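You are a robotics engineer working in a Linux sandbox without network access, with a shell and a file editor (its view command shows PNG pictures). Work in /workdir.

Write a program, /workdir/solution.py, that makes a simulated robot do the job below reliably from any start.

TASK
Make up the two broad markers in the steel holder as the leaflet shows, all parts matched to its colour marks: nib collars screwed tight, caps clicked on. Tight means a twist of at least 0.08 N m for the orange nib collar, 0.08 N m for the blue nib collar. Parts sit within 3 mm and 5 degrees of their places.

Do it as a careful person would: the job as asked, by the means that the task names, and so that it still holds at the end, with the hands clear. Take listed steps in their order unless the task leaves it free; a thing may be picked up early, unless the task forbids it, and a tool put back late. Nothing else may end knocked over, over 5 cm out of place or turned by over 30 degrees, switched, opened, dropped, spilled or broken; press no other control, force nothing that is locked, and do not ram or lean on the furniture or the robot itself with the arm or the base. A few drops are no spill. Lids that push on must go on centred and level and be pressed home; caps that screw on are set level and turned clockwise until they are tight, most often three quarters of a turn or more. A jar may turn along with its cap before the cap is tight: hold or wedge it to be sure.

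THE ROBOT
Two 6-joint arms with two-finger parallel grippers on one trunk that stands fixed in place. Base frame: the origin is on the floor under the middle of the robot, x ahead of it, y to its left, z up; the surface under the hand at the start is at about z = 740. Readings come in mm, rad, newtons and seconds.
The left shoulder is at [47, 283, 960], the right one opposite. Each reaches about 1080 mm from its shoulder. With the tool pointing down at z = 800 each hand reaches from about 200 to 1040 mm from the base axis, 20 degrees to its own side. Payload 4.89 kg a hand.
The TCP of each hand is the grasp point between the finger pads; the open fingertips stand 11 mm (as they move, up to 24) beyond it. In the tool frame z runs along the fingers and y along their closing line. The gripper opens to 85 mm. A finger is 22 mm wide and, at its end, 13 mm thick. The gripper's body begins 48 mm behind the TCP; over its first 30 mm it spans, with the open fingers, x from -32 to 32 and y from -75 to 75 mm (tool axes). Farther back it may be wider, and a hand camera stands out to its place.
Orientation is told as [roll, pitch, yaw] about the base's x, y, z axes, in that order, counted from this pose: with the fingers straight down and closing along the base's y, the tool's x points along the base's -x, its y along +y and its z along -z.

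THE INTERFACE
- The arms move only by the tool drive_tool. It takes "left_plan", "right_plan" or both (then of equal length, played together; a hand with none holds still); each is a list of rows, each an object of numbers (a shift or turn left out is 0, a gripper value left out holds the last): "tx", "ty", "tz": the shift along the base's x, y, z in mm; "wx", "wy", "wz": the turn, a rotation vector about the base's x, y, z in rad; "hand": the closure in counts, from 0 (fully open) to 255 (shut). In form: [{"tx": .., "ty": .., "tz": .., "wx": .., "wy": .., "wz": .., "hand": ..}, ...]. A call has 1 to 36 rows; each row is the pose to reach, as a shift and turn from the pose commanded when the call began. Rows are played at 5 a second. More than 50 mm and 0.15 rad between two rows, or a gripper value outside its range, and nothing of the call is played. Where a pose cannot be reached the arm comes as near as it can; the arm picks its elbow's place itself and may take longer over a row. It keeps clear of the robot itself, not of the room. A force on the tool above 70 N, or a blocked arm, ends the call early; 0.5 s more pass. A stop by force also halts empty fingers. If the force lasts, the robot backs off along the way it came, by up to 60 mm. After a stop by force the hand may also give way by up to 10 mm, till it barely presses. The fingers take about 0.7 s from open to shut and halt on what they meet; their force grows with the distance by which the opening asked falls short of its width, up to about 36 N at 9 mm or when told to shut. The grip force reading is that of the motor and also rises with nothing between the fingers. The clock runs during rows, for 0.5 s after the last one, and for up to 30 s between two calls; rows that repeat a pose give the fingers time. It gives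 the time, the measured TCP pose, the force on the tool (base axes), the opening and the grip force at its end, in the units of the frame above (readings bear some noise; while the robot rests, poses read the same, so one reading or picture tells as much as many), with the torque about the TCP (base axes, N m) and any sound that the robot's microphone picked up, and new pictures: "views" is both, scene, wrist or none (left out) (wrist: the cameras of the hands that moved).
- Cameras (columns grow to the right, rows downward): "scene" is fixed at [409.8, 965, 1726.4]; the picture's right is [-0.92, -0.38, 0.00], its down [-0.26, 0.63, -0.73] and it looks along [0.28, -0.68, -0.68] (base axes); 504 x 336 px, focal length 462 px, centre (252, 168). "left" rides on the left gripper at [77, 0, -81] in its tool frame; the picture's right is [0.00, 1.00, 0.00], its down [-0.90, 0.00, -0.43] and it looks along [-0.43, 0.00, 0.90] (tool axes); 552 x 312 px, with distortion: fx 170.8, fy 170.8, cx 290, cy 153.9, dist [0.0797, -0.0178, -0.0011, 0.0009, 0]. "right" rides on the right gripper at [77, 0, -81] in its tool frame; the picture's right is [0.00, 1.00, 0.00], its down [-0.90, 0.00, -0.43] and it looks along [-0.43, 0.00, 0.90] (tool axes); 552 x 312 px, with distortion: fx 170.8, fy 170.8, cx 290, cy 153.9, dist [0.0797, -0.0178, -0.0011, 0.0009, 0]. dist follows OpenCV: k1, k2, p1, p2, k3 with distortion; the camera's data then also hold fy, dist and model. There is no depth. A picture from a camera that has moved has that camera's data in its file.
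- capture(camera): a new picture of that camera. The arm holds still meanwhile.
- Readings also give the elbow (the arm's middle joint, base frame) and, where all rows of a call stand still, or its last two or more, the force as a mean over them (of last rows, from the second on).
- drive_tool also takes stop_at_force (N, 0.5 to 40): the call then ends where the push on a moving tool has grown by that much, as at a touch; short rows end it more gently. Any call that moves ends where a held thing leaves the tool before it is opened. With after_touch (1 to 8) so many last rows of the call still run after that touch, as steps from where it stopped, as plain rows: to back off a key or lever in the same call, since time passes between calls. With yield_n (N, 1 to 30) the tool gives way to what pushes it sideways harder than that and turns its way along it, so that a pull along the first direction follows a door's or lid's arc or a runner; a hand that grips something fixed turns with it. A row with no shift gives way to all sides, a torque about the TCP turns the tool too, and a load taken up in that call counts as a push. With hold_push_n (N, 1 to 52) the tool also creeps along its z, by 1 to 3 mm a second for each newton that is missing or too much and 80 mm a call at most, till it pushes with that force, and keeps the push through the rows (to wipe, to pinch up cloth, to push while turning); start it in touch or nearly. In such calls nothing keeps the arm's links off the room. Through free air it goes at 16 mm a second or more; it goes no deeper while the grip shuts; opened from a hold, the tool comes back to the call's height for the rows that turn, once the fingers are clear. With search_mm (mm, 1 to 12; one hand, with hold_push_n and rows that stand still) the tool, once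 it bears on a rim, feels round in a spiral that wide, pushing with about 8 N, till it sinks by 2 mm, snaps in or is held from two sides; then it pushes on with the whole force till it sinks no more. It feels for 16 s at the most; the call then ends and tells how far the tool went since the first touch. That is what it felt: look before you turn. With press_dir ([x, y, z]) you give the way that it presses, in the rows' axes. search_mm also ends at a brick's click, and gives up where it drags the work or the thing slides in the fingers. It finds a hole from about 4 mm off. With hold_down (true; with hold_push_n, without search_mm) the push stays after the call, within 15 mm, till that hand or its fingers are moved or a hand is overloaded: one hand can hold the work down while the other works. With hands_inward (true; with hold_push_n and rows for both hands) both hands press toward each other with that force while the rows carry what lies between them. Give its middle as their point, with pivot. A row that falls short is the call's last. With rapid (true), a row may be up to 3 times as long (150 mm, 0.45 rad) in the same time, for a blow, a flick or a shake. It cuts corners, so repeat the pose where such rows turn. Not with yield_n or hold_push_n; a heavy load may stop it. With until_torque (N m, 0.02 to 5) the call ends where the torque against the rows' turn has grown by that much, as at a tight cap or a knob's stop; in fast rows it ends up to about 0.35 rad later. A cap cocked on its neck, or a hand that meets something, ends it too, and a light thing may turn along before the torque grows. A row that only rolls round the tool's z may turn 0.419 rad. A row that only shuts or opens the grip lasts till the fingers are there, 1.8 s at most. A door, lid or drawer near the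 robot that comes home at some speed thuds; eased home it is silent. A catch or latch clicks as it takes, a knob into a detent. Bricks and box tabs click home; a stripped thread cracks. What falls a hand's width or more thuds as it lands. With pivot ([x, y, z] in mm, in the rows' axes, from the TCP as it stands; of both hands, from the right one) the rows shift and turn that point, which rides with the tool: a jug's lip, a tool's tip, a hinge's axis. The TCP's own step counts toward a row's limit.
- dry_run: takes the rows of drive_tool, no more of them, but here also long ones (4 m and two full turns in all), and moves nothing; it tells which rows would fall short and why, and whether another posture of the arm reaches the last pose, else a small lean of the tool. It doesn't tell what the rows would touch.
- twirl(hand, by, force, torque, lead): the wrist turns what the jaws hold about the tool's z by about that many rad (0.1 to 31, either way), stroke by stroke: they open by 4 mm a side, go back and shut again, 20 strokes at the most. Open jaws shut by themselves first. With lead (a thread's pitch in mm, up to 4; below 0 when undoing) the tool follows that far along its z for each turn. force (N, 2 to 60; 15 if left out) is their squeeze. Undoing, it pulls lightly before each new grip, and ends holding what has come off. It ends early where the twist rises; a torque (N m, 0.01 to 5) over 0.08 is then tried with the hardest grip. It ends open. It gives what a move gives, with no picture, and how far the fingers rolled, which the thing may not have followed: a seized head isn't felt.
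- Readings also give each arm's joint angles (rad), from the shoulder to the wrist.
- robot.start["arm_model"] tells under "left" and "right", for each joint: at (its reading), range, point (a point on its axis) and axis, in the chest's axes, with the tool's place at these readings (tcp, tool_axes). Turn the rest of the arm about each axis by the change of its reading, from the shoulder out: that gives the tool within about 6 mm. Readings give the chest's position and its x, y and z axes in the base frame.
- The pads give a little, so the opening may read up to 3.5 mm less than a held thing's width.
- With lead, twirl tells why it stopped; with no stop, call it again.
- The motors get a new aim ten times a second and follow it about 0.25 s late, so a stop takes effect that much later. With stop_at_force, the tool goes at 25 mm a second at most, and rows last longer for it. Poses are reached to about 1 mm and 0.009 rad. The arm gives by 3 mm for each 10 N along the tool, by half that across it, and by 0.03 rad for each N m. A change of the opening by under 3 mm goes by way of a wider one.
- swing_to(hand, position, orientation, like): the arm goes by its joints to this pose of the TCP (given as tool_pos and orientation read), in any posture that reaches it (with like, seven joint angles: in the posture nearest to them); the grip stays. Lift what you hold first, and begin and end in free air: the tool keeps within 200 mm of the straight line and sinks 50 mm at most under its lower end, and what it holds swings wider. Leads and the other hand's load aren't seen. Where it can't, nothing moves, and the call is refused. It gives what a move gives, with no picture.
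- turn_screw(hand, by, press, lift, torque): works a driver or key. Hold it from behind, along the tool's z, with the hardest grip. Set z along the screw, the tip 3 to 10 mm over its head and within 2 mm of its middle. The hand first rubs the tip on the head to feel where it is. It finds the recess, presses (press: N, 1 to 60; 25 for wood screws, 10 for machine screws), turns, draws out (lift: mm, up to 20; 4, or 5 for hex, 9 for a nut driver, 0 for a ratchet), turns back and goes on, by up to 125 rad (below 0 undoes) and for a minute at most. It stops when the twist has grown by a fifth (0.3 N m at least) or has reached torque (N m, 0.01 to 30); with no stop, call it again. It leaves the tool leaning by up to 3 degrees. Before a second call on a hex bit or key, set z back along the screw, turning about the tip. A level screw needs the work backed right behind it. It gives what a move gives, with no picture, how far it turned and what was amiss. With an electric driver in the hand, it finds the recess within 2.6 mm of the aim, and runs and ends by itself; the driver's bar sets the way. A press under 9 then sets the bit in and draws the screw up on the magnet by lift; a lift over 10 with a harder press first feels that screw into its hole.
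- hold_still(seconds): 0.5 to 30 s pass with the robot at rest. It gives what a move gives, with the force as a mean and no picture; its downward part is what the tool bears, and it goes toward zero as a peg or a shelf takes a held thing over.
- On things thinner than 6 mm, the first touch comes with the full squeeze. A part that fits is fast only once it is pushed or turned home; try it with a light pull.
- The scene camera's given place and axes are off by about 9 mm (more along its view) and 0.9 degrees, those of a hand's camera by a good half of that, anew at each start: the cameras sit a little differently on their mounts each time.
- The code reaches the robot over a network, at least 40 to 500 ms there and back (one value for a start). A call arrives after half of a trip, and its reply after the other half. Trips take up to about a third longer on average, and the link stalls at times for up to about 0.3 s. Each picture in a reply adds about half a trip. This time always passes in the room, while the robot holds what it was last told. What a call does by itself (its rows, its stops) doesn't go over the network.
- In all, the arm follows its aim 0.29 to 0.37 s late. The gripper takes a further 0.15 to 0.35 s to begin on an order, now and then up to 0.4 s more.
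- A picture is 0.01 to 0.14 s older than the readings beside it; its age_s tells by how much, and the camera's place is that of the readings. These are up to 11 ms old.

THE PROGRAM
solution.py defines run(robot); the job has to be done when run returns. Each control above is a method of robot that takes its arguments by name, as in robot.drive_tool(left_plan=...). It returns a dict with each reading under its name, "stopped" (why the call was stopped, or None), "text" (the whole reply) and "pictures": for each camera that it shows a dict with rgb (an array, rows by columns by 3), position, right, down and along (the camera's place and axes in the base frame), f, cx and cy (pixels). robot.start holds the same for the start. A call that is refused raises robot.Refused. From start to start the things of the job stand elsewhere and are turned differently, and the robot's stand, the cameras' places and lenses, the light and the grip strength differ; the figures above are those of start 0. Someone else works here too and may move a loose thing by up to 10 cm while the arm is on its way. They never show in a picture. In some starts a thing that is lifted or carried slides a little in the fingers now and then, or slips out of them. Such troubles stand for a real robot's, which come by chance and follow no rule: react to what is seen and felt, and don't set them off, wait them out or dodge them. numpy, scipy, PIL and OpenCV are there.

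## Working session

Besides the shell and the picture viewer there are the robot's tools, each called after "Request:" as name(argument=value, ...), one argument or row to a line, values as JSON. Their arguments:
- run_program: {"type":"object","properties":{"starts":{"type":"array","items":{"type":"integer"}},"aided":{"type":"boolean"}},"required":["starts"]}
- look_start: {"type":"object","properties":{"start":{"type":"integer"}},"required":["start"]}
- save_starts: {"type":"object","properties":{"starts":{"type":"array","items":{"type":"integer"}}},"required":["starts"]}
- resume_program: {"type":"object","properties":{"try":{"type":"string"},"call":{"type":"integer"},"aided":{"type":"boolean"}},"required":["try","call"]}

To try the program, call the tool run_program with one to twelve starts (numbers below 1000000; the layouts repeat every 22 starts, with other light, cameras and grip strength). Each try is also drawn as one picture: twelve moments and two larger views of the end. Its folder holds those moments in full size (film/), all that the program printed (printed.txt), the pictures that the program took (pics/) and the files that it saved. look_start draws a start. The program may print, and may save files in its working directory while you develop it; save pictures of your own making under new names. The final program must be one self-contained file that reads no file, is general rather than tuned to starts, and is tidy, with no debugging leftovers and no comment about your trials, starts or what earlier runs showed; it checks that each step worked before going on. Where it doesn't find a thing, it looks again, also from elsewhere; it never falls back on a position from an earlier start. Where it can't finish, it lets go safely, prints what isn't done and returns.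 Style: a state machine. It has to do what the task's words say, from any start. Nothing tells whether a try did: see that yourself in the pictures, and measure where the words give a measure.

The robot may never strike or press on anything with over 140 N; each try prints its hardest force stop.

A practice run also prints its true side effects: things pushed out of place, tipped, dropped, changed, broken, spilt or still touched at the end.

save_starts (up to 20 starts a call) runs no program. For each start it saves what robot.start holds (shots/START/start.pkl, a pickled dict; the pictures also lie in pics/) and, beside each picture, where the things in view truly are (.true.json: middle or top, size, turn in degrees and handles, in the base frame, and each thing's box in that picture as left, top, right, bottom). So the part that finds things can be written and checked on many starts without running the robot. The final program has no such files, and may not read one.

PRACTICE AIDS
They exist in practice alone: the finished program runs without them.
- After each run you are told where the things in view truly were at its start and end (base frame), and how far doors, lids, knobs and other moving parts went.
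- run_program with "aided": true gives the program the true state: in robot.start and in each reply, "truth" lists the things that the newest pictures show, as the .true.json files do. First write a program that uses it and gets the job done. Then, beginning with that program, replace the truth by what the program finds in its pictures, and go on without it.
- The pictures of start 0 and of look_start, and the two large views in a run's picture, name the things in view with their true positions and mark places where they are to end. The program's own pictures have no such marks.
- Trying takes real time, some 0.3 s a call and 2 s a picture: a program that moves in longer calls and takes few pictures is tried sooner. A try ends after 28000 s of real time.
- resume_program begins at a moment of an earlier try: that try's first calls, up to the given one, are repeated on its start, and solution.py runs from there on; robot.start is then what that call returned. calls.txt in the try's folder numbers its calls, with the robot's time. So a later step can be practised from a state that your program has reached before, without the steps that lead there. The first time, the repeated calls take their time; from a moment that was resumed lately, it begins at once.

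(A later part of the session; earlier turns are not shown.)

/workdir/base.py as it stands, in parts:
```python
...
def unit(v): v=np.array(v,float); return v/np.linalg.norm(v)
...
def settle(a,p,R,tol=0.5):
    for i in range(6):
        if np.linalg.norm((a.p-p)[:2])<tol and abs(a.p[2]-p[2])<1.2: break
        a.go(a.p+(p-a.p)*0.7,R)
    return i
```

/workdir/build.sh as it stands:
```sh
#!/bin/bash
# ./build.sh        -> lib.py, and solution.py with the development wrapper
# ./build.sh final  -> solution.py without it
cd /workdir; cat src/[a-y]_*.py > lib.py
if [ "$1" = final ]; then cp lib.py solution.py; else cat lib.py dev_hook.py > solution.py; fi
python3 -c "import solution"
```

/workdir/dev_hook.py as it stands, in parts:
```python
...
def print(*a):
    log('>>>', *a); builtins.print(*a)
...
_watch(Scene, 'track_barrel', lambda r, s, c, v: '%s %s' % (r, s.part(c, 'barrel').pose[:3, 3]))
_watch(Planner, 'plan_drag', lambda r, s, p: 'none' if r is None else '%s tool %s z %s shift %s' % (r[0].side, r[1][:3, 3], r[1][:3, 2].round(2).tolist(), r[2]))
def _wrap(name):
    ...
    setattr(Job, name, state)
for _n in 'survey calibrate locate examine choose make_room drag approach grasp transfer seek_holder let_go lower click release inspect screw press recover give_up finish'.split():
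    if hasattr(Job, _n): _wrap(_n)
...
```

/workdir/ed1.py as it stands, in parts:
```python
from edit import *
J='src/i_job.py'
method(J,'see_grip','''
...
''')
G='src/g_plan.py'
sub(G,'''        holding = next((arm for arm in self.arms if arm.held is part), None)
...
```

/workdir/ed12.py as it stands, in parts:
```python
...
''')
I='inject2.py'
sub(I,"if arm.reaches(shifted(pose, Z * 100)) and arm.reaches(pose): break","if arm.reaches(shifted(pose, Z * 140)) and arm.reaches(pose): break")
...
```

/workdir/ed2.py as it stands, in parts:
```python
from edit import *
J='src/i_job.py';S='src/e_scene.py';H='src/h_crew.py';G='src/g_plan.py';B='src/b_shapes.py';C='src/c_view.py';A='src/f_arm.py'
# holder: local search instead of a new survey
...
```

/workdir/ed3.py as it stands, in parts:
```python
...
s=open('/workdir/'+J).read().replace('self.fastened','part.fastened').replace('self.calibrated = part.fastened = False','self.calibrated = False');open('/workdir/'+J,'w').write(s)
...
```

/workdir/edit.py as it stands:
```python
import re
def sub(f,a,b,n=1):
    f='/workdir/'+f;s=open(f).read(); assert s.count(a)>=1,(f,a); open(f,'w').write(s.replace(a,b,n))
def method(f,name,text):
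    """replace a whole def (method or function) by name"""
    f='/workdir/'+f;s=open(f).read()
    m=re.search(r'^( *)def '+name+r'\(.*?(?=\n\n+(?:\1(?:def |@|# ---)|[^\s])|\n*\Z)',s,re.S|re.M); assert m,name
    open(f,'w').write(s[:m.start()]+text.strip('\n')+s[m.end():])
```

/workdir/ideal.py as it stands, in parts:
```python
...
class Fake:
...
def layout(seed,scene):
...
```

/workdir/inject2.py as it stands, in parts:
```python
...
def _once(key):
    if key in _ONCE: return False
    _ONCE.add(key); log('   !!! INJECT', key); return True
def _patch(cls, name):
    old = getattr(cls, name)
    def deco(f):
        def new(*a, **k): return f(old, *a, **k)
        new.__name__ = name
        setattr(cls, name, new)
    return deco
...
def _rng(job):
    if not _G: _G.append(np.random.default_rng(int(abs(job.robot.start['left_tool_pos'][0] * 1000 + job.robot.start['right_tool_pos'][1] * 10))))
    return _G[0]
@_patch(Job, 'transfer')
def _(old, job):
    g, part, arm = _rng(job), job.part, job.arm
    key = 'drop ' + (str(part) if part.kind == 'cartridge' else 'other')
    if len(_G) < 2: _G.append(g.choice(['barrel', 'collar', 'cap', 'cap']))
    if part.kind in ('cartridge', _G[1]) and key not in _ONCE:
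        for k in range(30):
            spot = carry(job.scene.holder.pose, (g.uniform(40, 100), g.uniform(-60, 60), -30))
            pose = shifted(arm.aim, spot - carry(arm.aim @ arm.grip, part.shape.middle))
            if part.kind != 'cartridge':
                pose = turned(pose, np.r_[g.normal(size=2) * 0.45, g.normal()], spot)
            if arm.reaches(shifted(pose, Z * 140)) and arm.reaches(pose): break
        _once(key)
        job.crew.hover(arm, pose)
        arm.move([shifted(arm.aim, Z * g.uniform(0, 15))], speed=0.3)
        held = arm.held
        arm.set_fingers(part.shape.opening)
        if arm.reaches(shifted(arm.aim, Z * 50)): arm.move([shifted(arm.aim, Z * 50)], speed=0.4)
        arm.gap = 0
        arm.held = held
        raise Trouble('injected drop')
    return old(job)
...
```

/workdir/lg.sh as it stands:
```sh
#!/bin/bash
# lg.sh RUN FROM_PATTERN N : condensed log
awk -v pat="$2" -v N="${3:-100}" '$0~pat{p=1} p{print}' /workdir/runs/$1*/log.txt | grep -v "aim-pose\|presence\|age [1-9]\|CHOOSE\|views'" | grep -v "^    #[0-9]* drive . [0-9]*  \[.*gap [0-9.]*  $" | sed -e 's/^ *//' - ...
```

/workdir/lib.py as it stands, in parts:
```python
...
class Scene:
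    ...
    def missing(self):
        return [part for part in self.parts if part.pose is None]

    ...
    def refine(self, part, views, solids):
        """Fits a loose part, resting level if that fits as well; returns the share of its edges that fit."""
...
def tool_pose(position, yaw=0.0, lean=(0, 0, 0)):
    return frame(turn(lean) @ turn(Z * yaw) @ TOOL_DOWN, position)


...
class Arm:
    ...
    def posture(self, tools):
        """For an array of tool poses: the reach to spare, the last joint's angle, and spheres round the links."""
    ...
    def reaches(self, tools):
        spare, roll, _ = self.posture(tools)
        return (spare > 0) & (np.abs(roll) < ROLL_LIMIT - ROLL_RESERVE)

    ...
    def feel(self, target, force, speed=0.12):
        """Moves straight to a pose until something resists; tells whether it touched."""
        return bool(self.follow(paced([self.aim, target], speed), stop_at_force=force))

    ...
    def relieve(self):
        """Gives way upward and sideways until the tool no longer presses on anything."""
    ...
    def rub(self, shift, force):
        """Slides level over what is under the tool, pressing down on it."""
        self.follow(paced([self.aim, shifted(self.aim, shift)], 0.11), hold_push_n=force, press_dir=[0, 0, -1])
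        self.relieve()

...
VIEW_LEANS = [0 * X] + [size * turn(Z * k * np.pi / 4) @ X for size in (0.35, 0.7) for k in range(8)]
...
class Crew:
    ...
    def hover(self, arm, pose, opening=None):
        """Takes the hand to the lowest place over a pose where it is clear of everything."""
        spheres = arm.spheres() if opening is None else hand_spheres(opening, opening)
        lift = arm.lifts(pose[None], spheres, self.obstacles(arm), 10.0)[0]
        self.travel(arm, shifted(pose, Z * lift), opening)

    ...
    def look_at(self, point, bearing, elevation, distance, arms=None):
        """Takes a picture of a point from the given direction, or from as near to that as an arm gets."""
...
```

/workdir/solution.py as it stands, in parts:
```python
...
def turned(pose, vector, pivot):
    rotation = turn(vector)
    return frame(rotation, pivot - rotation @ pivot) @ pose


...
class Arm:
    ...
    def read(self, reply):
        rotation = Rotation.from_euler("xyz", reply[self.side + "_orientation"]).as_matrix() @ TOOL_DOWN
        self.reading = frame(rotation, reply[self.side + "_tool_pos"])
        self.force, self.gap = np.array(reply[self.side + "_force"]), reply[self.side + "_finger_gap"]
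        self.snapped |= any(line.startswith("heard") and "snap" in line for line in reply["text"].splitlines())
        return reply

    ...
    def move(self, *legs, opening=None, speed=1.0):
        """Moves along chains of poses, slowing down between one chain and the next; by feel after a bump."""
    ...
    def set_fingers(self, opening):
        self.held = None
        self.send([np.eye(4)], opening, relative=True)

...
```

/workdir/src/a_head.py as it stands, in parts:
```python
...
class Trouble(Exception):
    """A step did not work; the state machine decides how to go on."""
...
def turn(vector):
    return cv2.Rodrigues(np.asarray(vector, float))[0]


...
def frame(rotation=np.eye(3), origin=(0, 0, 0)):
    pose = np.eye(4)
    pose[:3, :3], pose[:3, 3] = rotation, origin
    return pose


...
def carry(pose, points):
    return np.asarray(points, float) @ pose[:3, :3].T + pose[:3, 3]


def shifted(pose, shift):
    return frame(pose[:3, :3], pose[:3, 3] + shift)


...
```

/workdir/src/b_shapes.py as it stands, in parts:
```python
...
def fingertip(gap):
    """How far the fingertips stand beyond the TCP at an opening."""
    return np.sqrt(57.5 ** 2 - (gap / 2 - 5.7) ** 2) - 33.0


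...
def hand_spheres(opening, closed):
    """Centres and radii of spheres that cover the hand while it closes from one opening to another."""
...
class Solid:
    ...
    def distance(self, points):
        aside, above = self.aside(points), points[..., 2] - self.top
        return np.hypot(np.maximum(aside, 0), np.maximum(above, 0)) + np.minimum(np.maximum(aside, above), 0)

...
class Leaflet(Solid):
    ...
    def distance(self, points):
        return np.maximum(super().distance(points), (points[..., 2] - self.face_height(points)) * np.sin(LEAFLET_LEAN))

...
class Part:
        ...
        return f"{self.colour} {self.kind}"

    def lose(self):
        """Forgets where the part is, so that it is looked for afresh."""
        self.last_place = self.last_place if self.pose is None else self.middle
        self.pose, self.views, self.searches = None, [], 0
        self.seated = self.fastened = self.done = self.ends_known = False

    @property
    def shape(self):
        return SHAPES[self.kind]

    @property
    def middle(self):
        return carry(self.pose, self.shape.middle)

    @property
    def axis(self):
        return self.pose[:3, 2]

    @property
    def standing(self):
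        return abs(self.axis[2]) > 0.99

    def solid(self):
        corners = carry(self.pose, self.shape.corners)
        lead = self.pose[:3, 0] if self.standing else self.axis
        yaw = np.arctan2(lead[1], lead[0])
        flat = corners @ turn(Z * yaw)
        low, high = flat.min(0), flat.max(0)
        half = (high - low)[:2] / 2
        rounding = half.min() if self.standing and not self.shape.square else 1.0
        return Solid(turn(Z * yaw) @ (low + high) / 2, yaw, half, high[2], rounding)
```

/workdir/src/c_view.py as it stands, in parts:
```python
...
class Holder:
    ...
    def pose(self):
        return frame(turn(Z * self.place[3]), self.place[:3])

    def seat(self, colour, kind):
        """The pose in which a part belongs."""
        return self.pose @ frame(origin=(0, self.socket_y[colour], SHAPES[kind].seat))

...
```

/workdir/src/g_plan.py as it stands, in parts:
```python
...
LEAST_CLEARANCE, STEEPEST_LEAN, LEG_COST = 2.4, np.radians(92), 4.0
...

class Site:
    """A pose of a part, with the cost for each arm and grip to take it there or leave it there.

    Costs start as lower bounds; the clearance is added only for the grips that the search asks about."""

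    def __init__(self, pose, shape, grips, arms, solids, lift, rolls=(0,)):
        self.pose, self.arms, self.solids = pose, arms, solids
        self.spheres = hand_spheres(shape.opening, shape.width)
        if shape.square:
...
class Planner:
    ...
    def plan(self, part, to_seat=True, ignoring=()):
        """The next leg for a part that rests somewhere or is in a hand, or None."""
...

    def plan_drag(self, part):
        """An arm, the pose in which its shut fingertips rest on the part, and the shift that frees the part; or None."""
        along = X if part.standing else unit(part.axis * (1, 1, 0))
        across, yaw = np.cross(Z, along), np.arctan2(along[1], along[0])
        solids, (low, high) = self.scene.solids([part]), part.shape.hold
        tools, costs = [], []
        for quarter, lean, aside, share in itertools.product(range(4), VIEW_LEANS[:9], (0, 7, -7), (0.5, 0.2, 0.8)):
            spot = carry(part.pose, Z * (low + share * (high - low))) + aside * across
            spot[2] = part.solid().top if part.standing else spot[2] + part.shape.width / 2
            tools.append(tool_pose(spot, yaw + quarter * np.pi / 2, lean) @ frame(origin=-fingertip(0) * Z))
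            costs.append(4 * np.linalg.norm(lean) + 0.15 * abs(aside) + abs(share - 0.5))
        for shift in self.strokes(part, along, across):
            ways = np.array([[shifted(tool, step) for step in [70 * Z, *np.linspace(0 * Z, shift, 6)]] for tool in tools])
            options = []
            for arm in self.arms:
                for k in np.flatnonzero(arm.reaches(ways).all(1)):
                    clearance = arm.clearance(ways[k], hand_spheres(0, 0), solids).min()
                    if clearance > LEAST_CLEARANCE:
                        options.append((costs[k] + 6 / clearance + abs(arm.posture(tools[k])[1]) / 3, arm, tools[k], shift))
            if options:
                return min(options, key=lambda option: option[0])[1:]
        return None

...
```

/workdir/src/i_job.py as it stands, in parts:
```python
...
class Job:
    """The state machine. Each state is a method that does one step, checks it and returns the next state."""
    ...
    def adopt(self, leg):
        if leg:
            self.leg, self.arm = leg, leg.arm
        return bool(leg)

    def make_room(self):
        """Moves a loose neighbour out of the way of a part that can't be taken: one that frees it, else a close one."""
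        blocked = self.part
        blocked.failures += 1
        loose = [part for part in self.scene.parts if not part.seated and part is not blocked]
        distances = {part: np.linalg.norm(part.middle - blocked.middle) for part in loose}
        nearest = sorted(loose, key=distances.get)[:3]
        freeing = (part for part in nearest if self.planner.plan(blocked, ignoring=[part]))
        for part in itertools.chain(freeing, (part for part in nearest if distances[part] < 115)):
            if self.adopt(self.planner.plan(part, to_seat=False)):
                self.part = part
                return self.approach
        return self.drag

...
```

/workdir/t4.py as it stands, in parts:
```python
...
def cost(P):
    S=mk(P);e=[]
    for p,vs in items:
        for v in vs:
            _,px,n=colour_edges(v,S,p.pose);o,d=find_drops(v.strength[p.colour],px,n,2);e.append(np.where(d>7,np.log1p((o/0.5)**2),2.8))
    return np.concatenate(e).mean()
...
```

```bash
cd /workdir && cat > ed13.py <<'EOF'
from edit import *
method('src/g_plan.py','strokes','''
    def strokes(self, part):
        """Level shifts that would bring a part into the open, the best first, and for each whether to drag or push it.

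        A round part that is dragged sideways rolls half as far, and one that is pushed sideways may roll away.
        The fingertips slide off a sloping part if they drag it downhill."""
        points, rolling = carry(part.pose, part.shape.points), not (part.standing or part.shape.square)
        along, across, slope = part.lead, np.cross(Z, part.lead), part.axis[2] * (part.axis @ part.lead)
        walls = [solid for solid in self.scene.solids([part]) if solid.top > points[:, 2].min() + 3]
        lengths, strokes = range(-120, 121, 30), []
        for dragged in (True, False):
            for forward, sideways in itertools.product(lengths, (-24, 0, 24) if rolling and dragged else lengths):
                moved, length = forward * along + sideways / (1 + (rolling and dragged)) * across, np.hypot(forward, sideways)
                if 0 < length <= 120 and (part.middle + moved)[0] > min(self.scene.holder.place[0] - 80, part.middle[0]):
                    swept = points + np.linspace(0.2, 1, 9)[:, None, None] * moved
                    jam = -min(min(wall.distance(swept).min() for wall in walls), 0)
                    room = np.clip(min(wall.aside(part.middle + moved) for wall in walls) - part.shape.width / 2, 20, 38)
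                    risk = 100 * max(-np.sign(forward) * slope, 0) if dragged else 4 + 0.1 * abs(sideways) * rolling
                    merit = 2 * room - 1.5 * jam - 0.06 * length - risk + self.scene.random.exponential(2 * part.failures)
                    strokes.append((merit, forward * along + sideways * across, dragged))
        return [stroke[1:] for stroke in sorted(strokes, key=lambda stroke: -stroke[0])[:30]]
''')
method('src/g_plan.py','plan_drag','''
    def plan_nudge(self, part):
        """An arm, a pose of its shut fingertips on or behind the part, and the shift that frees the part; or None."""
        solids = self.scene.solids([part])
        for shift, dragged in self.strokes(part):
            tools, costs = zip(*(fingertips_on(part) if dragged else fingertips_behind(part, unit(shift))))
            ways = np.array([[shifted(tool, step) for step in [70 * Z, *np.linspace(0 * Z, shift, 6)]] for tool in tools])
            options = []
            for arm in self.arms:
                for k in np.flatnonzero(arm.reaches(ways).all(1)):
                    clearance = arm.clearance(ways[k], hand_spheres(0, 0), solids).min()
                    if clearance > LEAST_CLEARANCE:
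                        options.append((costs[k] + 6 / clearance + abs(arm.posture(tools[k])[1]) / 3, arm, tools[k], shift))
            if options:
                return min(options, key=lambda option: option[0])[1:]
        return None
''')
sub('src/g_plan.py','''class Site:''','''def fingertips_at(spot, lead):
    """Tool poses with the shut fingertips at a spot and square to a direction, each with its lean."""
    for quarter, lean in itertools.product(range(4), VIEW_LEANS[:9]):
        yaw = np.arctan2(lead[1], lead[0]) + quarter * np.pi / 2
        yield tool_pose(spot, yaw, lean) @ frame(origin=-fingertip(0) * Z), np.linalg.norm(lean)


def fingertips_on(part):
    """Tool poses that press the shut fingertips on a part, each with a cost."""
    low, high = part.shape.hold
    for aside, share in itertools.product((0, 7, -7), (0.5, 0.2, 0.8)):
        spot = carry(part.pose, Z * (low + share * (high - low))) + aside * np.cross(Z, part.lead)
        spot[2] = part.solid().top if part.standing else spot[2] + part.shape.width / 2
        for tool, lean in fingertips_at(spot - 5 * Z, part.lead):
            yield tool, 4 * lean + 0.15 * abs(aside) + abs(share - 0.5)


def fingertips_behind(part, way):
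    """Tool poses that set the shut fingertips low behind a part that is to go a way, each with a cost."""
    corners = carry(part.pose, part.shape.corners)
    for aside in (0, 7, -7):
        spot = part.middle + (((corners - part.middle) @ way).min() - 16) * way + aside * np.cross(Z, way)
        spot[2] = corners[:, 2].min() + 4
        for tool, lean in fingertips_at(spot, way):
            yield shifted(tool, 13 * lean * Z), 4 * lean + 0.3 * abs(aside)


class Site:''')
sub('src/b_shapes.py','''    def solid(self):
        corners = carry(self.pose, self.shape.corners)
        lead = self.pose[:3, 0] if self.standing else self.axis
        yaw = np.arctan2(lead[1], lead[0])
''','''    @property
    def lead(self):
        """The level direction along which it lies, or across which it stands."""
        return unit((self.pose[:3, 0] if self.standing else self.axis) * (1, 1, 0))

    def solid(self):
        corners, yaw = carry(self.pose, self.shape.corners), np.arctan2(self.lead[1], self.lead[0])
''')
method('src/i_job.py','drag','''
    def nudge(self):
        """Works a part that no grip fits into the open: the shut fingertips drag it from above or push it from behind."""
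        part, scene = self.part, self.scene
        self.crew.look_at(part.middle, np.pi, 1.45, 190)
        if scene.missing():
            return self.locate
        scene.refine(part, part.views, scene.solids([part]))
        if self.adopt(self.planner.plan(part)):
            return self.approach
        stroke = self.planner.plan_nudge(part)
        if stroke is None:
            part.lose()
            raise Trouble(f"there is no way to get at the {part}")
        self.arm, pose, shift = stroke
        self.crew.hover(self.arm, pose, 1.0)
        self.arm.settle(self.arm.aim)
        if self.arm.feel(pose, 3):
            self.arm.rub(shift, 4)
        else:
            self.arm.feel(shifted(pose, shift), 5, speed=0.09)
            self.arm.relieve()
        part.pose = shifted(part.pose, shift / 2)
        part.lose()
        return self.locate
''')
sub('src/i_job.py','return self.drag','return self.nudge')
sub('dev_hook.py',"'plan_drag'","'plan_nudge'")
sub('dev_hook.py',"make_room drag ","make_room nudge ")
EOF
python3 ed13.py && ./build.sh && cat > t28.py <<'EOF'
import sys; a=sys.argv[1:]; sys.argv=['x','0','0']
from ideal import *
for seed in range(int(a[0]),int(a[1])):
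    rb=Fake();job=Job(rb);rb.job=job;s=job.scene
    for a in job.crew.arms: a.bias=np.eye(4);a.aim=a.pose;rb.T[a.side]=a.pose
    layout(seed,s);g=np.random.default_rng(seed)
    p=s.parts[[4,5,5,7,3,7][seed%6]]
    for q in s.parts[:s.parts.index(p)]: q.pose=s.seat(q);q.seated=True
    for k in range(10000):
        xy=carry(s.holder.pose,(g.uniform(40,100),g.uniform(-50,50),0));R=turn(Z*g.uniform(0,6.3))@turn(Y*(np.radians(111) if p.kind=='collar' else np.pi/2))
        p.pose=frame(R,xy-R@p.shape.middle);p.pose=shifted(p.pose,Z*(748.4-carry(p.pose,p.shape.corners)[:,2].min()))
        if min(q.distance(carry(p.pose,p.shape.points)).min() for q in s.solids([p])[2:])>0: break
    print(seed,p,p.middle-s.holder.place[:3],p.axis)
    for it in range(3):
        t=time.process_time();leg=job.planner.plan(p)
        if leg: print('   grip',leg.cost);break
        p.failures+=1;t=time.process_time()
        r=job.planner.plan_nudge(p);print('   nudge',r and (r[0].side,r[1][:3,3]-s.holder.place[:3],r[1][:3,2],r[2]),'%.0fs'%(time.process_time()-t))
        if not r: break
        p.pose=shifted(p.pose,r[2])
EOF
(timeout 550 python3 t28.py 0 12 > tmp/a.txt 2>&1 &  timeout 550 python3 t28.py 12 24 > tmp/b.txt 2>&1; wait); cat tmp/a.txt tmp/b.txt
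```

```text
0 orange collar [ 69.2  38.9 -20.9] [ 0.9 -0.4 -0.4]
   grip 12.031809616374098
1 blue collar [ 70.7  45.  -20.9] [ 0.6  0.7 -0.4]
   nudge ('left', array([63.1,  1.3, -4.3]), array([-0.3,  0. , -0.9]), array([13.3, 65.8,  0. ])) 3s
   grip 5.082060748338564
2 blue collar [ 55.7 -20.2 -20.9] [ 0.4 -0.9 -0.4]
   nudge ('right', array([ 58.6, -19.4,  14.7]), array([-0.2,  0.2, -0.9]), array([21.9,  9.7, -0. ])) 6s
   nudge ('right', array([75.6,  3.1, 19.8]), array([ 0. ,  0.3, -0.9]), array([-21.9,  -9.7,   0. ])) 7s
   nudge ('right', array([ 58.6, -19.4,  14.7]), array([-0.2,  0.2, -0.9]), array([  48.6, -109.7,   -0. ])) 6s
3 blue cap [ 74.9 -40.6 -20.9] [-0.9  0.4  0. ]
   grip 10.630878457528063
4 blue cartridge [ 53.   19.3 -29.3] [ 0.1 -1.   0. ]
   nudge ('left', array([ 77.3, -42.6,  -4.3]), array([-0.3,  0. , -0.9]), array([-17.1, 118.8,  -0. ])) 1s
   grip 14.418798430223857
5 blue cap [ 64.5 -45.5 -20.9] [1.  0.3 0. ]
   grip 4.8870441373638425
6 orange collar [ 62.5  48.7 -20.9] [-0.6 -0.7 -0.4]
   grip 16.89568010938609
7 blue collar [ 77.5  39.7 -20.9] [ 0.2 -0.9 -0.4]
   nudge ('left', array([80.9, 59.4, 17.3]), array([-0.2, -0.2, -0.9]), array([-15.6,  88.6,   0. ])) 2s
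   grip 9.581431213676309
8 blue collar [ 59.6  48.7 -20.9] [-0.4  0.8 -0.4]
   nudge ('right', array([71.4, 30.2, 17.3]), array([-0.2,  0.2, -0.9]), array([ 12.7, -27.2,   0. ])) 6s
   nudge ('right', array([87.4,  5.7, 21.3]), array([ 0.,  0., -1.]), array([-21.7, -10.2,   0. ])) 4s
   nudge ('right', array([62.4, -7.2, 17.3]), array([-0.2,  0.2, -0.9]), array([ 12.7, -27.2,   0. ])) 5s
9 blue cap [ 66.2  -1.5 -20.9] [0.9 0.4 0. ]
   grip 5.331549756419108
10 blue cartridge [ 71.1 -17.8 -29.3] [-0.2  1.   0. ]
   nudge ('left', array([69.6, 22.7, -5.1]), array([-0.2, -0.2, -0.9]), array([11.1, 63.7,  0. ])) 6s
   grip 8.865474951813553
11 blue cap [ 77.3 -13.1 -20.9] [-1.  -0.1  0. ]
   grip 10.764728838086635
12 orange collar [ 55.   44.7 -20.9] [ 0.3  0.9 -0.4]
   nudge ('right', array([65.3, -7.7, -4.3]), array([-0.2,  0.2, -0.9]), array([ 5.3, 94.7,  0. ])) 4s
   grip 4.508654969468809
13 blue collar [ 64.5   1.8 -20.9] [ 0.7  0.6 -0.4]
   grip 18.866682602018372
14 blue collar [ 70.4 -27.1 -20.9] [-0.5 -0.8 -0.4]
   nudge ('left', array([80. , 18.5, -4.3]), array([-0.3,  0. , -0.9]), array([  -3. , -108.1,    0. ])) 1s
   grip 4.584966717817837
15 blue cap [ 73.3  44.2 -20.9] [1.  0.1 0. ]
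   grip 8.107700202437783
16 blue cartridge [ 71.4  26.5 -29.3] [ 0.3 -0.9  0. ]
   nudge ('left', array([76.5, 41.2, -5.1]), array([-0. , -0.3, -0.9]), array([-40.5, 113. ,  -0. ])) 4s
   grip 13.468013574835508
17 blue cap [ 62.1 -28.5 -20.9] [-0.8  0.7  0. ]
   nudge ('left', array([75.1,  9.7, -4.3]), array([-0.3,  0. , -0.9]), array([ -13.3, -107.4,    0. ])) 4s
   grip 8.310980978600767
18 orange collar [ 64.   21.7 -20.9] [-0.2  0.9 -0.4]
   nudge ('right', array([66.7,  8. , 18.7]), array([ 0.,  0., -1.]), array([ 17.7, -88.2,   0. ])) 5s
   grip 10.354247699685086
19 blue collar [ 65.2  42.6 -20.9] [-0.1  0.9 -0.4]
   nudge ('left', array([78.2,  3.1, -4.3]), array([-0.2, -0.2, -0.9]), array([-13.9,  88.9,   0. ])) 1s
   grip 4.600127958826086
20 blue collar [ 71.4  -9.1 -20.9] [ 0.8  0.4 -0.4]
   grip 12.375417977265954
21 blue cap [ 65.4 -38.8 -20.9] [ 1.  -0.2  0. ]
   grip 9.33978321154899
22 blue cartridge [ 68.6 -17.  -29.3] [0.2 1.  0. ]
   nudge ('right', array([81.7, 45.1, -7.4]), array([ 0.,  0., -1.]), array([ -24.7, -117.4,    0. ])) 1s
   grip 19.170595768411356
23 blue cap [ 68.2  -8.5 -20.9] [-0.6  0.8  0. ]
   nudge ('left', array([72.5, 36.9, -4.3]), array([-0.2, -0.2, -0.9]), array([   4.4, -108.1,    0. ])) 1s
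   grip 8.544817246485513
```

```bash
cd /workdir && python3 - <<'EOF'
s=open('inject2.py').read()
head=s[:s.index("@_patch(Job, 'transfer')")]
body='''@_patch(Job, 'transfer')
def _(old, job):
    g, part, arm = _rng(job), job.part, job.arm
    key = 'drop ' + str(part)
    if (part.kind == 'collar' or str(part) in ('blue cap',)) and key not in _ONCE:
        for k in range(60):
            spot = carry(job.scene.holder.pose, (g.uniform(55, 80), g.uniform(-45, 45), -20))
            pose = shifted(arm.aim, spot - carry(arm.aim @ arm.grip, part.shape.middle))
            a = g.uniform(0, 6.283)
            pose = turned(pose, 0.8 * np.array([np.cos(a), np.sin(a), 0]), spot)
            if arm.reaches(shifted(pose, Z * 140)) and arm.reaches(pose): break
        _once(key)
        job.crew.hover(arm, pose)
        held = arm.held
        arm.set_fingers(part.shape.opening)
        if arm.reaches(shifted(arm.aim, Z * 50)): arm.move([shifted(arm.aim, Z * 50)], speed=0.4)
        arm.gap = 0
        arm.held = held
        raise Trouble('injected drop')
    return old(job)
'''
open('inject3.py','w').write(head+body)
EOF
./build.sh && cat inject3.py >> solution.py && python3 -c "import solution"
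```

```text
(no output)
```

Request:
run_program(
  starts=[70,71,72,73,74,75,76,77],
  aided=true,
)

```text
start 70: the program ran to its end; ended at 461 s after 179 calls; force stops 0; side effects: none; picture: runs/024_start70/film.png
truly, at the start (base frame, mm): orange marker barrel middle [757.0, -242.0, 756.0], turned 178.0 degrees; orange ink cartridge middle [891.0, 43.0, 798.0], turned -90.0 degrees; blue marker barrel middle [835.0, 211.0, 793.0], turned -156.0 degrees; blue ink cartridge middle [891.0, 107.0, 798.0], turned -90.0 degrees; orange nib collar middle [712.0, 361.0, 755.0], turned -7.0 degrees; orange broad marker cap middle [925.0, -45.0, 766.0], turned 165.0 degrees; blue nib collar middle [932.0, 137.0, 775.0], turned 179.0 degrees; blue broad marker cap middle [694.0, 152.0, 766.0], turned 66.0 degrees
truly, at the end (base frame, mm): orange marker barrel middle [776.0, 115.0, 801.0], turned -90.0 degrees; orange ink cartridge middle [776.0, 116.0, 808.0], turned -112.0 degrees; blue marker barrel middle [776.0, 35.0, 801.0], turned 90.0 degrees; blue ink cartridge middle [775.0, 35.0, 808.0], turned -89.0 degrees; orange nib collar middle [841.0, 120.0, 762.0], turned 0.0 degrees; orange broad marker cap middle [925.0, -45.0, 766.0], turned 165.0 degrees; blue nib collar middle [831.0, 63.0, 776.0], turned -158.0 degrees; blue broad marker cap middle [694.0, 152.0, 766.0], turned 66.0 degrees
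transfer: injected drop
transfer: injected drop
the blue collar is nowhere to be seen
not done: orange collar, blue collar, orange cap, blue cap
clock 460 calls 179 pics 54 cpu 62

start 71: the program ran to its end; ended at 1282 s after 407 calls; force stops 0; side effects: none; picture: runs/024_start71/film.png
truly, at the start (base frame, mm): orange marker barrel middle [673.0, 272.0, 793.0], turned -39.0 degrees; orange ink cartridge middle [841.0, 93.0, 798.0], turned -90.0 degrees; blue marker barrel middle [749.0, 386.0, 785.0], turned 56.0 degrees; blue ink cartridge middle [841.0, 157.0, 798.0], turned -90.0 degrees; orange nib collar middle [608.0, 63.0, 767.0], turned -34.0 degrees; orange broad marker cap middle [756.0, -78.0, 766.0], turned -34.0 degrees; blue nib collar middle [647.0, 4.0, 775.0], turned -61.0 degrees; blue broad marker cap middle [637.0, 153.0, 766.0], turned 107.0 degrees; steel marker holder middle [726.0, 125.0, 766.0], turned -90.0 degrees; marker project board middle [766.0, 125.0, 757.0], turned -90.0 degrees
truly, at the end (base frame, mm): orange marker barrel middle [726.0, 164.0, 801.0], turned -1.0 degrees; blue marker barrel middle [726.0, 84.0, 801.0], turned -1.0 degrees; orange nib collar middle [726.0, 164.0, 863.0], turned -78.0 degrees; orange broad marker cap middle [726.0, 164.0, 879.0], turned -13.0 degrees; blue nib collar middle [726.0, 84.0, 863.0], turned 127.0 degrees; blue broad marker cap middle [726.0, 84.0, 879.0], turned -111.0 degrees
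transfer: injected drop
transfer: injected drop
the orange collar is no longer where it was
approach: the orange collar does not fit the close picture
transfer: injected drop
both markers are made up
clock 1282 calls 407 pics 103 cpu 218

start 72: the program ran to its end; ended at 1092 s after 361 calls; force stops 0; side effects: none; picture: runs/024_start72/film.png
truly, at the start (base frame, mm): orange marker barrel middle [920.0, -127.0, 785.0], turned -42.0 degrees; orange ink cartridge middle [841.0, -57.0, 798.0], turned -90.0 degrees; blue marker barrel middle [852.0, -176.0, 793.0], turned 125.0 degrees; blue ink cartridge middle [841.0, 7.0, 798.0], turned -90.0 degrees; orange nib collar middle [839.0, 61.0, 775.0], turned -39.0 degrees; orange broad marker cap middle [672.0, -153.0, 766.0], turned -128.0 degrees; blue nib collar middle [931.0, -27.0, 767.0], turned -29.0 degrees; blue broad marker cap middle [614.0, -160.0, 758.0], turned -42.0 degrees; steel marker holder middle [726.0, -25.0, 766.0], turned -90.0 degrees; marker project board middle [766.0, -25.0, 757.0], turned -90.0 degrees
truly, at the end (base frame, mm): orange marker barrel middle [726.0, 14.0, 801.0], turned -91.0 degrees; blue marker barrel middle [725.0, -65.0, 801.0], turned 179.0 degrees; orange nib collar middle [726.0, 14.0, 863.0], turned 82.0 degrees; orange broad marker cap middle [726.0, 14.0, 879.0], turned -136.0 degrees; blue nib collar middle [725.0, -65.0, 863.0], turned 123.0 degrees; blue broad marker cap middle [725.0, -65.0, 879.0], turned 120.0 degrees
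the blue barrel has slid in the fingers
transfer: injected drop
transfer: injected drop
the orange collar has slid in the fingers
transfer: injected drop
both markers are made up
clock 1092 calls 361 pics 80 cpu 79

start 73: the program ran to its end; ended at 1306 s after 331 calls; force stops 1, the hardest at 70 N; side effects: none; picture: runs/024_start73/film.png
truly, at the start (base frame, mm): orange marker barrel middle [854.0, -348.0, 785.0], turned -33.0 degrees; orange ink cartridge middle [891.0, -107.0, 798.0], turned -90.0 degrees; blue marker barrel middle [657.0, 116.0, 785.0], turned -155.0 degrees; blue ink cartridge middle [891.0, -43.0, 798.0], turned -90.0 degrees; orange nib collar middle [796.0, 86.0, 775.0], turned 89.0 degrees; orange broad marker cap middle [886.0, 3.0, 766.0], turned -30.0 degrees; blue nib collar middle [1010.0, -224.0, 753.0], turned -98.0 degrees; blue broad marker cap middle [857.0, 177.0, 755.0], turned 178.0 degrees; steel marker holder middle [776.0, -75.0, 766.0], turned -90.0 degrees
truly, at the end (base frame, mm): orange marker barrel middle [776.0, -35.0, 801.0], turned 0.0 degrees; orange ink cartridge middle [775.0, -34.0, 808.0], turned -90.0 degrees; blue marker barrel middle [777.0, -115.0, 801.0], turned -90.0 degrees; blue ink cartridge middle [777.0, -115.0, 808.0], turned -88.0 degrees; orange nib collar middle [824.0, -135.0, 763.0], turned 165.0 degrees; orange broad marker cap middle [731.0, 209.0, 758.0], turned 56.0 degrees; blue nib collar middle [837.0, -44.0, 763.0], turned -161.0 degrees; blue broad marker cap middle [857.0, 177.0, 755.0], turned 178.0 degrees
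transfer: injected drop
transfer: injected drop
not done: orange collar, blue collar, orange cap, blue cap
clock 1306 calls 331 pics 81 cpu 488

start 74: the program ran to its end; ended at 1768 s after 580 calls; force stops 0; side effects: none; picture: runs/024_start74/film.png
truly, at the start (base frame, mm): orange marker barrel middle [849.0, -53.0, 793.0], turned 149.0 degrees; orange ink cartridge middle [841.0, 43.0, 798.0], turned -90.0 degrees; blue marker barrel middle [764.0, 363.0, 756.0], turned 164.0 degrees; blue ink cartridge middle [841.0, 107.0, 798.0], turned -90.0 degrees; orange nib collar middle [692.0, 363.0, 755.0], turned -4.0 degrees; orange broad marker cap middle [944.0, 50.0, 758.0], turned -155.0 degrees; blue nib collar middle [662.0, 132.0, 775.0], turned -101.0 degrees; blue broad marker cap middle [930.0, -31.0, 758.0], turned 148.0 degrees; steel marker holder middle [726.0, 75.0, 766.0], turned -90.0 degrees; marker project board middle [766.0, 75.0, 757.0], turned -90.0 degrees
truly, at the end (base frame, mm): orange marker barrel middle [727.0, 114.0, 801.0], turned 89.0 degrees; blue marker barrel middle [727.0, 34.0, 801.0], turned 89.0 degrees; orange nib collar middle [727.0, 114.0, 863.0], turned -111.0 degrees; orange broad marker cap middle [727.0, 114.0, 879.0], turned -137.0 degrees; blue nib collar middle [727.0, 34.0, 863.0], turned 21.0 degrees; blue broad marker cap middle [727.0, 34.0, 879.0], turned -134.0 degrees
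transfer: injected drop
transfer: injected drop
approach: the blue collar does not fit the close picture
approach: the planned grip no longer suits the blue collar
approach: the planned grip no longer suits the blue collar
approach: the blue collar does not fit the close picture
approach: the planned grip no longer suits the blue collar
approach: the blue collar does not fit the close picture
transfer: injected drop
transfer: the blue cap left the fingers
transfer: the blue cap left the fingers
transfer: the blue cap left the fingers
transfer: the blue cap left the fingers
both markers are made up
clock 1768 calls 580 pics 147 cpu 331

start 75: the program ran to its end; ended at 1137 s after 376 calls; force stops 0; side effects: none; picture: runs/024_start75/film.png
truly, at the start (base frame, mm): orange marker barrel middle [647.0, -89.0, 793.0], turned -164.0 degrees; orange ink cartridge middle [841.0, -57.0, 798.0], turned -90.0 degrees; blue marker barrel middle [962.0, 78.0, 756.0], turned -171.0 degrees; blue ink cartridge middle [841.0, 7.0, 798.0], turned -90.0 degrees; orange nib collar middle [877.0, 272.0, 753.0], turned -154.0 degrees; orange broad marker cap middle [620.0, -149.0, 758.0], turned -161.0 degrees; blue nib collar middle [802.0, -303.0, 767.0], turned -150.0 degrees; blue broad marker cap middle [783.0, 299.0, 758.0], turned 135.0 degrees; steel marker holder middle [726.0, -25.0, 766.0], turned -90.0 degrees
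truly, at the end (base frame, mm): orange marker barrel middle [726.0, 15.0, 801.0], turned -179.0 degrees; blue marker barrel middle [725.0, -66.0, 801.0], turned -1.0 degrees; orange nib collar middle [726.0, 15.0, 863.0], turned -7.0 degrees; orange broad marker cap middle [726.0, 15.0, 879.0], turned -159.0 degrees; blue nib collar middle [725.0, -66.0, 863.0], turned 143.0 degrees; blue broad marker cap middle [725.0, -66.0, 879.0], turned 103.0 degrees
transfer: the blue barrel left the fingers
transfer: injected drop
transfer: injected drop
transfer: injected drop
both markers are made up
clock 1137 calls 376 pics 89 cpu 141

start 76: the program ran to its end; ended at 860 s after 276 calls; force stops 0; side effects: none; picture: runs/024_start76/film.png
truly, at the start (base frame, mm): orange marker barrel middle [654.0, 171.0, 793.0], turned -75.0 degrees; orange ink cartridge middle [841.0, -57.0, 798.0], turned -90.0 degrees; blue marker barrel middle [825.0, 267.0, 785.0], turned -175.0 degrees; blue ink cartridge middle [841.0, 7.0, 798.0], turned -90.0 degrees; orange nib collar middle [877.0, 6.0, 775.0], turned -174.0 degrees; orange broad marker cap middle [823.0, 60.0, 766.0], turned 78.0 degrees; blue nib collar middle [761.0, -313.0, 767.0], turned 112.0 degrees; blue broad marker cap middle [618.0, -6.0, 762.0], turned -128.0 degrees; steel marker holder middle [726.0, -25.0, 766.0], turned -90.0 degrees; marker project board middle [766.0, -25.0, 757.0], turned -90.0 degrees
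truly, at the end (base frame, mm): orange marker barrel middle [723.0, 13.0, 801.0], turned -91.0 degrees; blue marker barrel middle [723.0, -67.0, 801.0], turned 91.0 degrees; blue ink cartridge middle [723.0, -68.0, 808.0], turned -112.0 degrees; orange nib collar middle [723.0, 13.0, 863.0], turned -159.0 degrees; orange broad marker cap middle [706.0, 258.0, 758.0], turned 172.0 degrees; blue nib collar middle [771.0, -22.0, 776.0], turned 75.0 degrees; blue broad marker cap middle [617.0, -7.0, 762.0], turned -131.0 degrees
transfer: injected drop
transfer: injected drop
approach: the blue collar does not fit the close picture
the blue collar is nowhere to be seen
not done: blue collar, orange cap, blue cap
clock 860 calls 276 pics 68 cpu 110

start 77: the program ran to its end; ended at 658 s after 248 calls; force stops 0; side effects: none; picture: runs/024_start77/film.png
truly, at the start (base frame, mm): orange marker barrel middle [929.0, 147.0, 785.0], turned 9.0 degrees; orange ink cartridge middle [841.0, -7.0, 798.0], turned -90.0 degrees; blue marker barrel middle [640.0, 107.0, 793.0], turned -107.0 degrees; blue ink cartridge middle [841.0, 57.0, 798.0], turned -90.0 degrees; orange nib collar middle [805.0, 247.0, 775.0], turned 6.0 degrees; orange broad marker cap middle [889.0, 13.0, 766.0], turned 179.0 degrees; blue nib collar middle [784.0, -110.0, 775.0], turned -115.0 degrees; blue broad marker cap middle [854.0, -160.0, 766.0], turned 158.0 degrees; steel marker holder middle [726.0, 25.0, 766.0], turned -90.0 degrees; marker project board middle [766.0, 25.0, 757.0], turned -90.0 degrees
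truly, at the end (base frame, mm): orange marker barrel middle [785.0, 68.0, 801.0], turned -6.0 degrees; orange ink cartridge middle [785.0, 67.0, 808.0], turned -95.0 degrees; blue marker barrel middle [731.0, 173.0, 764.0], turned -8.0 degrees; blue ink cartridge middle [724.0, 174.0, 763.0], turned -96.0 degrees; orange nib collar middle [856.0, -5.0, 763.0], turned -2.0 degrees; orange broad marker cap middle [942.0, -4.0, 766.0], turned 172.0 degrees; blue nib collar middle [839.0, -105.0, 761.0], turned -116.0 degrees; blue broad marker cap middle [887.0, -172.0, 766.0], turned 151.0 degrees
transfer: injected drop
transfer: injected drop
the orange collar is no longer where it was
the blue collar has slid in the fingers
lower: the blue collar touched something too soon
lower: the blue collar touched something too soon
lower: the blue collar touched something too soon
lower: the blue collar touched something too soon
lower: the blue collar touched something too soon
lower: the blue collar touched something too soon
lower: the blue collar touched something too soon
lower: the blue collar touched something too soon
lower: the blue collar touched something too soon
lower: the blue collar touched something too soon
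lower: the blue collar touched something too soon
lower: the blue collar touched something too soon
not done: orange collar, blue collar, orange cap, blue cap
clock 658 calls 248 pics 59 cpu 101
```

```bash
cd /workdir && ./lg.sh 024_start77 'INJECT drop' 400 | grep -v "b-t \[.\{0,16\}\] tilt 0/0\|LOCATE" | head -130
```

```text
!!! INJECT drop orange collar
>>> transfer: injected drop
[389s cpu 44] RECOVER orange collar
.find_part orange collar views 2 (array([787.8,   6.3, 763.1]), array([-0.3, -0.9,  0. ]))
= orange collar b-t [-0.2  1.3  0.1] tilt 90/90 age 0
.adopt right cost 1.5 take[lean 0 az 0 yaw 19 z 778] leave[lean 0 az 0 yaw 0 z 866] SEAT
[401s cpu 46] APPROACH blue collar
.refine blue collar 0.86 [ 782.1 -110.   775. ]
.refine blue collar 0.90 [ 782.2 -110.   775. ]
.refine orange collar 0.84 [788.1   6.8 763.1]
.refine blue cap 0.95 [ 852.1 -159.6  766.4]
[417s cpu 47] GRASP blue collar
#158 drive r 13 {'stop_a': 5} [ 781.8 -110.5  777.6] f [ 0.5  0.8 -0.8] gap 43.6  
!!! INJECT drop blue collar
>>> transfer: injected drop
[434s cpu 47] RECOVER blue collar
>>> the orange collar is no longer where it was
.find_part orange collar views 2 (array([803.7,   3.3, 763. ]), array([-0.1, -1. ,  0. ]))
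.find_part blue collar views 2 (array([721.9, -15.6, 799.1]), array([ 1., -0.,  0.]))
= orange collar b-t [0.7 1.3 0. ] tilt 90/90 age 0
= blue collar b-t [-47.1 -22.6  15.1] tilt 90/54 age 0
.adopt none
.adopt left cost 7.0 take[lean 15 az 179 yaw -1 z 818] leave[lean 75 az 15 yaw 15 z 859] SEAT
[445s cpu 56] APPROACH blue collar
.refine blue collar 0.69 [721.7 -15.7 799.1]
.refine blue collar 0.79 [721.6 -15.7 799.1]
.refine orange collar 0.68 [803.6   3.2 763. ]
= blue collar b-t [-47.4 -22.7  15.1] tilt 90/54 age 0
[470s cpu 57] GRASP blue collar
#178 drive l 14 {'stop_a': 5} [718.4 -15.3 817.2] f [ 0.2  0.3 -0.3] gap 44.4  
= blue collar b-t [-47.4 -22.7  15.1] tilt 90/54 age 0
[477s cpu 57] TRANSFER blue collar
.see_grip 0.10 middle [-9.5  0.9 16.9] pitch -74.8
.best_fit n=12 share 0.20
.see_grip 0.20 middle [-13.4   0.9  15.8] pitch -74.8
.best_fit n=22 share 0.26
.see_grip 0.26 middle [ 7.6  0.2 22.5] pitch -64.4
.best_fit n=143 share 0.29
.see_grip 0.29 middle [-11.4   0.9  15. ] pitch -64.2
.update_grip 5.3 grip [-13.4   0.9  15.8]
>>> the blue collar has slid in the fingers
.adopt left cost 8.9 take[lean 74 az 29 yaw 29 z 904] leave[lean 15 az -180 yaw -0 z 774] rest [679. 309. 755.] ax [1. 0. 0.]
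= blue collar b-t [ -7.1 -10.7 128.9] tilt 0/54 age 0
[491s cpu 61] LOWER blue collar
#187 drive l 6 {'stop_a': 4} [695.7 309.5 801.4] f [0.4 0.4 0.7] gap 31.9  2 (left: touch 
= blue collar b-t [ -7.1 -10.7 128.9] tilt 0/54 age 0
>>> lower: the blue collar touched something too soon
[510s cpu 61] RECOVER blue collar
.adopt left cost 0.6 take[lean 74 az 29 yaw 29 z 904] leave[lean 15 az -180 yaw -0 z 774] rest [693. 339. 755.] ax [1. 0. 0.]
= blue collar b-t [ -7.1 -10.7 128.9] tilt 0/54 age 0
[510s cpu 61] TRANSFER blue collar
.see_grip 0.31 middle [-12.7   1.   13.6] pitch -74.8
.best_fit n=12 share 0.39
.see_grip 0.39 middle [-12.3   1.2  12.1] pitch -74.8
.best_fit n=22 share 0.41
.see_grip 0.41 middle [-12.3   1.2  13.1] pitch -78.0
.best_fit n=143 share 0.50
.see_grip 0.50 middle [-14.8   1.   13.6] pitch -49.2
.update_grip 3.9 grip [-12.3   1.2  12.1]
= blue collar b-t [-47.1 331.2   2.6] tilt 90/54 age 0
[515s cpu 65] LOWER blue collar
#193 drive l 6 {'stop_a': 4} [713.6 337.2 801.2] f [0.2 0.  1.2] gap 31.9  2 (left: touch 
= blue collar b-t [-47.1 331.2   2.6] tilt 90/54 age 0
>>> lower: the blue collar touched something too soon
[523s cpu 65] RECOVER blue collar
= blue collar b-t [-47.1 331.2   2.6] tilt 90/54 age 0
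[523s cpu 65] TRANSFER blue collar
.see_grip 0.36 middle [-12.3   1.3  12.1] pitch -74.8
.best_fit n=12 share 0.39
.see_grip 0.39 middle [-11.9   1.4  11. ] pitch -74.8
.best_fit n=22 share 0.39
.see_grip 0.39 middle [-12.1   1.3  12.4] pitch -78.9
.best_fit n=143 share 0.42
.see_grip 0.42 middle [-12.1   1.4  12.2] pitch -78.1
.update_grip 0.1 grip [-12.3   1.3  12.1]
= blue collar b-t [-46.9 330.9   2.6] tilt 90/54 age 0
[527s cpu 69] LOWER blue collar
#198 drive l 6 {'stop_a': 4} [712.4 337.9 801. ] f [-0.1  0.2  0.3] gap 31.9  2 (left: touch 
= blue collar b-t [-46.9 330.9   2.6] tilt 90/54 age 0
>>> lower: the blue collar touched something too soon
[533s cpu 69] RECOVER blue collar
.adopt left cost 1.2 take[lean 15 az 180 yaw -0 z 801] leave[lean 15 az -180 yaw -0 z 770] rest [663. 354. 755.] ax [1. 0. 0.]
= blue collar b-t [-46.9 330.9   2.6] tilt 90/54 age 0
[533s cpu 70] TRANSFER blue collar
.see_grip 0.36 middle [-12.    1.3  11.3] pitch -74.8
.best_fit n=12 share 0.38
.see_grip 0.38 middle [-11.9   1.3  11. ] pitch -74.8
.best_fit n=22 share 0.40
.see_grip 0.40 middle [-12.    1.3  11.5] pitch -76.3
.best_fit n=143 share 0.42
.see_grip 0.42 middle [-12.3   1.2  12.8] pitch -80.1
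.update_grip 0.9 grip [-12.3   1.3  12.1]
= blue collar b-t [-77.2 347.7   2.5] tilt 90/54 age 0
[538s cpu 73] LOWER blue collar
#203 drive l 6 {'stop_a': 4} [682.8 353.9 801.2] f [0.9 0.1 0.9] gap 31.9  2 (left: touch 
= blue collar b-t [-77.2 347.7   2.5] tilt 90/54 age 0
>>> lower: the blue collar touched something too soon
[544s cpu 73] RECOVER blue collar
= blue collar b-t [-77.2 347.7   2.5] tilt 90/54 age 0
[544s cpu 73] TRANSFER blue collar
.see_grip 0.37 middle [-12.    1.2  11.3] pitch -74.8
.best_fit n=12 share 0.39
.see_grip 0.39 middle [-12.4   1.1  12.5] pitch -74.8
.best_fit n=22 share 0.40
.see_grip 0.40 middle [-12.1   1.2  12. ] pitch -77.2
.best_fit n=143 share 0.41
.see_grip 0.41 middle [-12.7   1.   13.5] pitch -78.3
.update_grip 0.9 grip [-12.3   1.2  12.1]
= blue collar b-t [-78.2 347.2   2.6] tilt 90/54 age 0
[548s cpu 77] LOWER blue collar
#208 drive l 6 {'stop_a': 4} [680.8 352.4 801.3] f [-0.3 -0.4  0.9] gap 31.9  2 (left: touch 
= blue collar b-t [-78.2 347.2   2.6] tilt 90/54 age 0
>>> lower: the blue collar touched something too soon
[554s cpu 77] RECOVER blue collar
.adopt left cost 1.8 take[lean 15 az -180 yaw 0 z 801] leave[lean 15 az -90 yaw 90 z 770] rest [ 709. -288.  755.] ax [0. 1. 0.]
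= blue collar b-t [-78.2 347.2   2.6] tilt 90/54 age 0
[554s cpu 77] TRANSFER blue collar
.see_grip 0.03 middle [-12.4   1.1  12.4] pitch -74.8
.best_fit n=12 share 0.12
.see_grip 0.12 middle [-18.    1.5  32.5] pitch -74.8
.best_fit n=22 share 0.13
.see_grip 0.13 middle [-18.8   1.4  33.8] pitch -70.8
.best_fit n=143 share 0.14
.see_grip 0.14 middle [-18.1   1.5  33.1] pitch -71.4
.update_grip 0.3 grip [-12.3   1.1  12.1]
= blue collar b-t [-79.2 -41.8  19.4] tilt 90/111 age 0
[570s cpu 81] LOWER blue collar
#214 drive l 6 {'stop_a': 4} [ 708.2 -269.2  790.9] f [0.  0.5 1. ] gap 38.6  3 (left: touch 
= blue collar b-t [-79.2 -41.8  19.4] tilt 90/111 age 0
>>> lower: the blue collar touched something too soon
```

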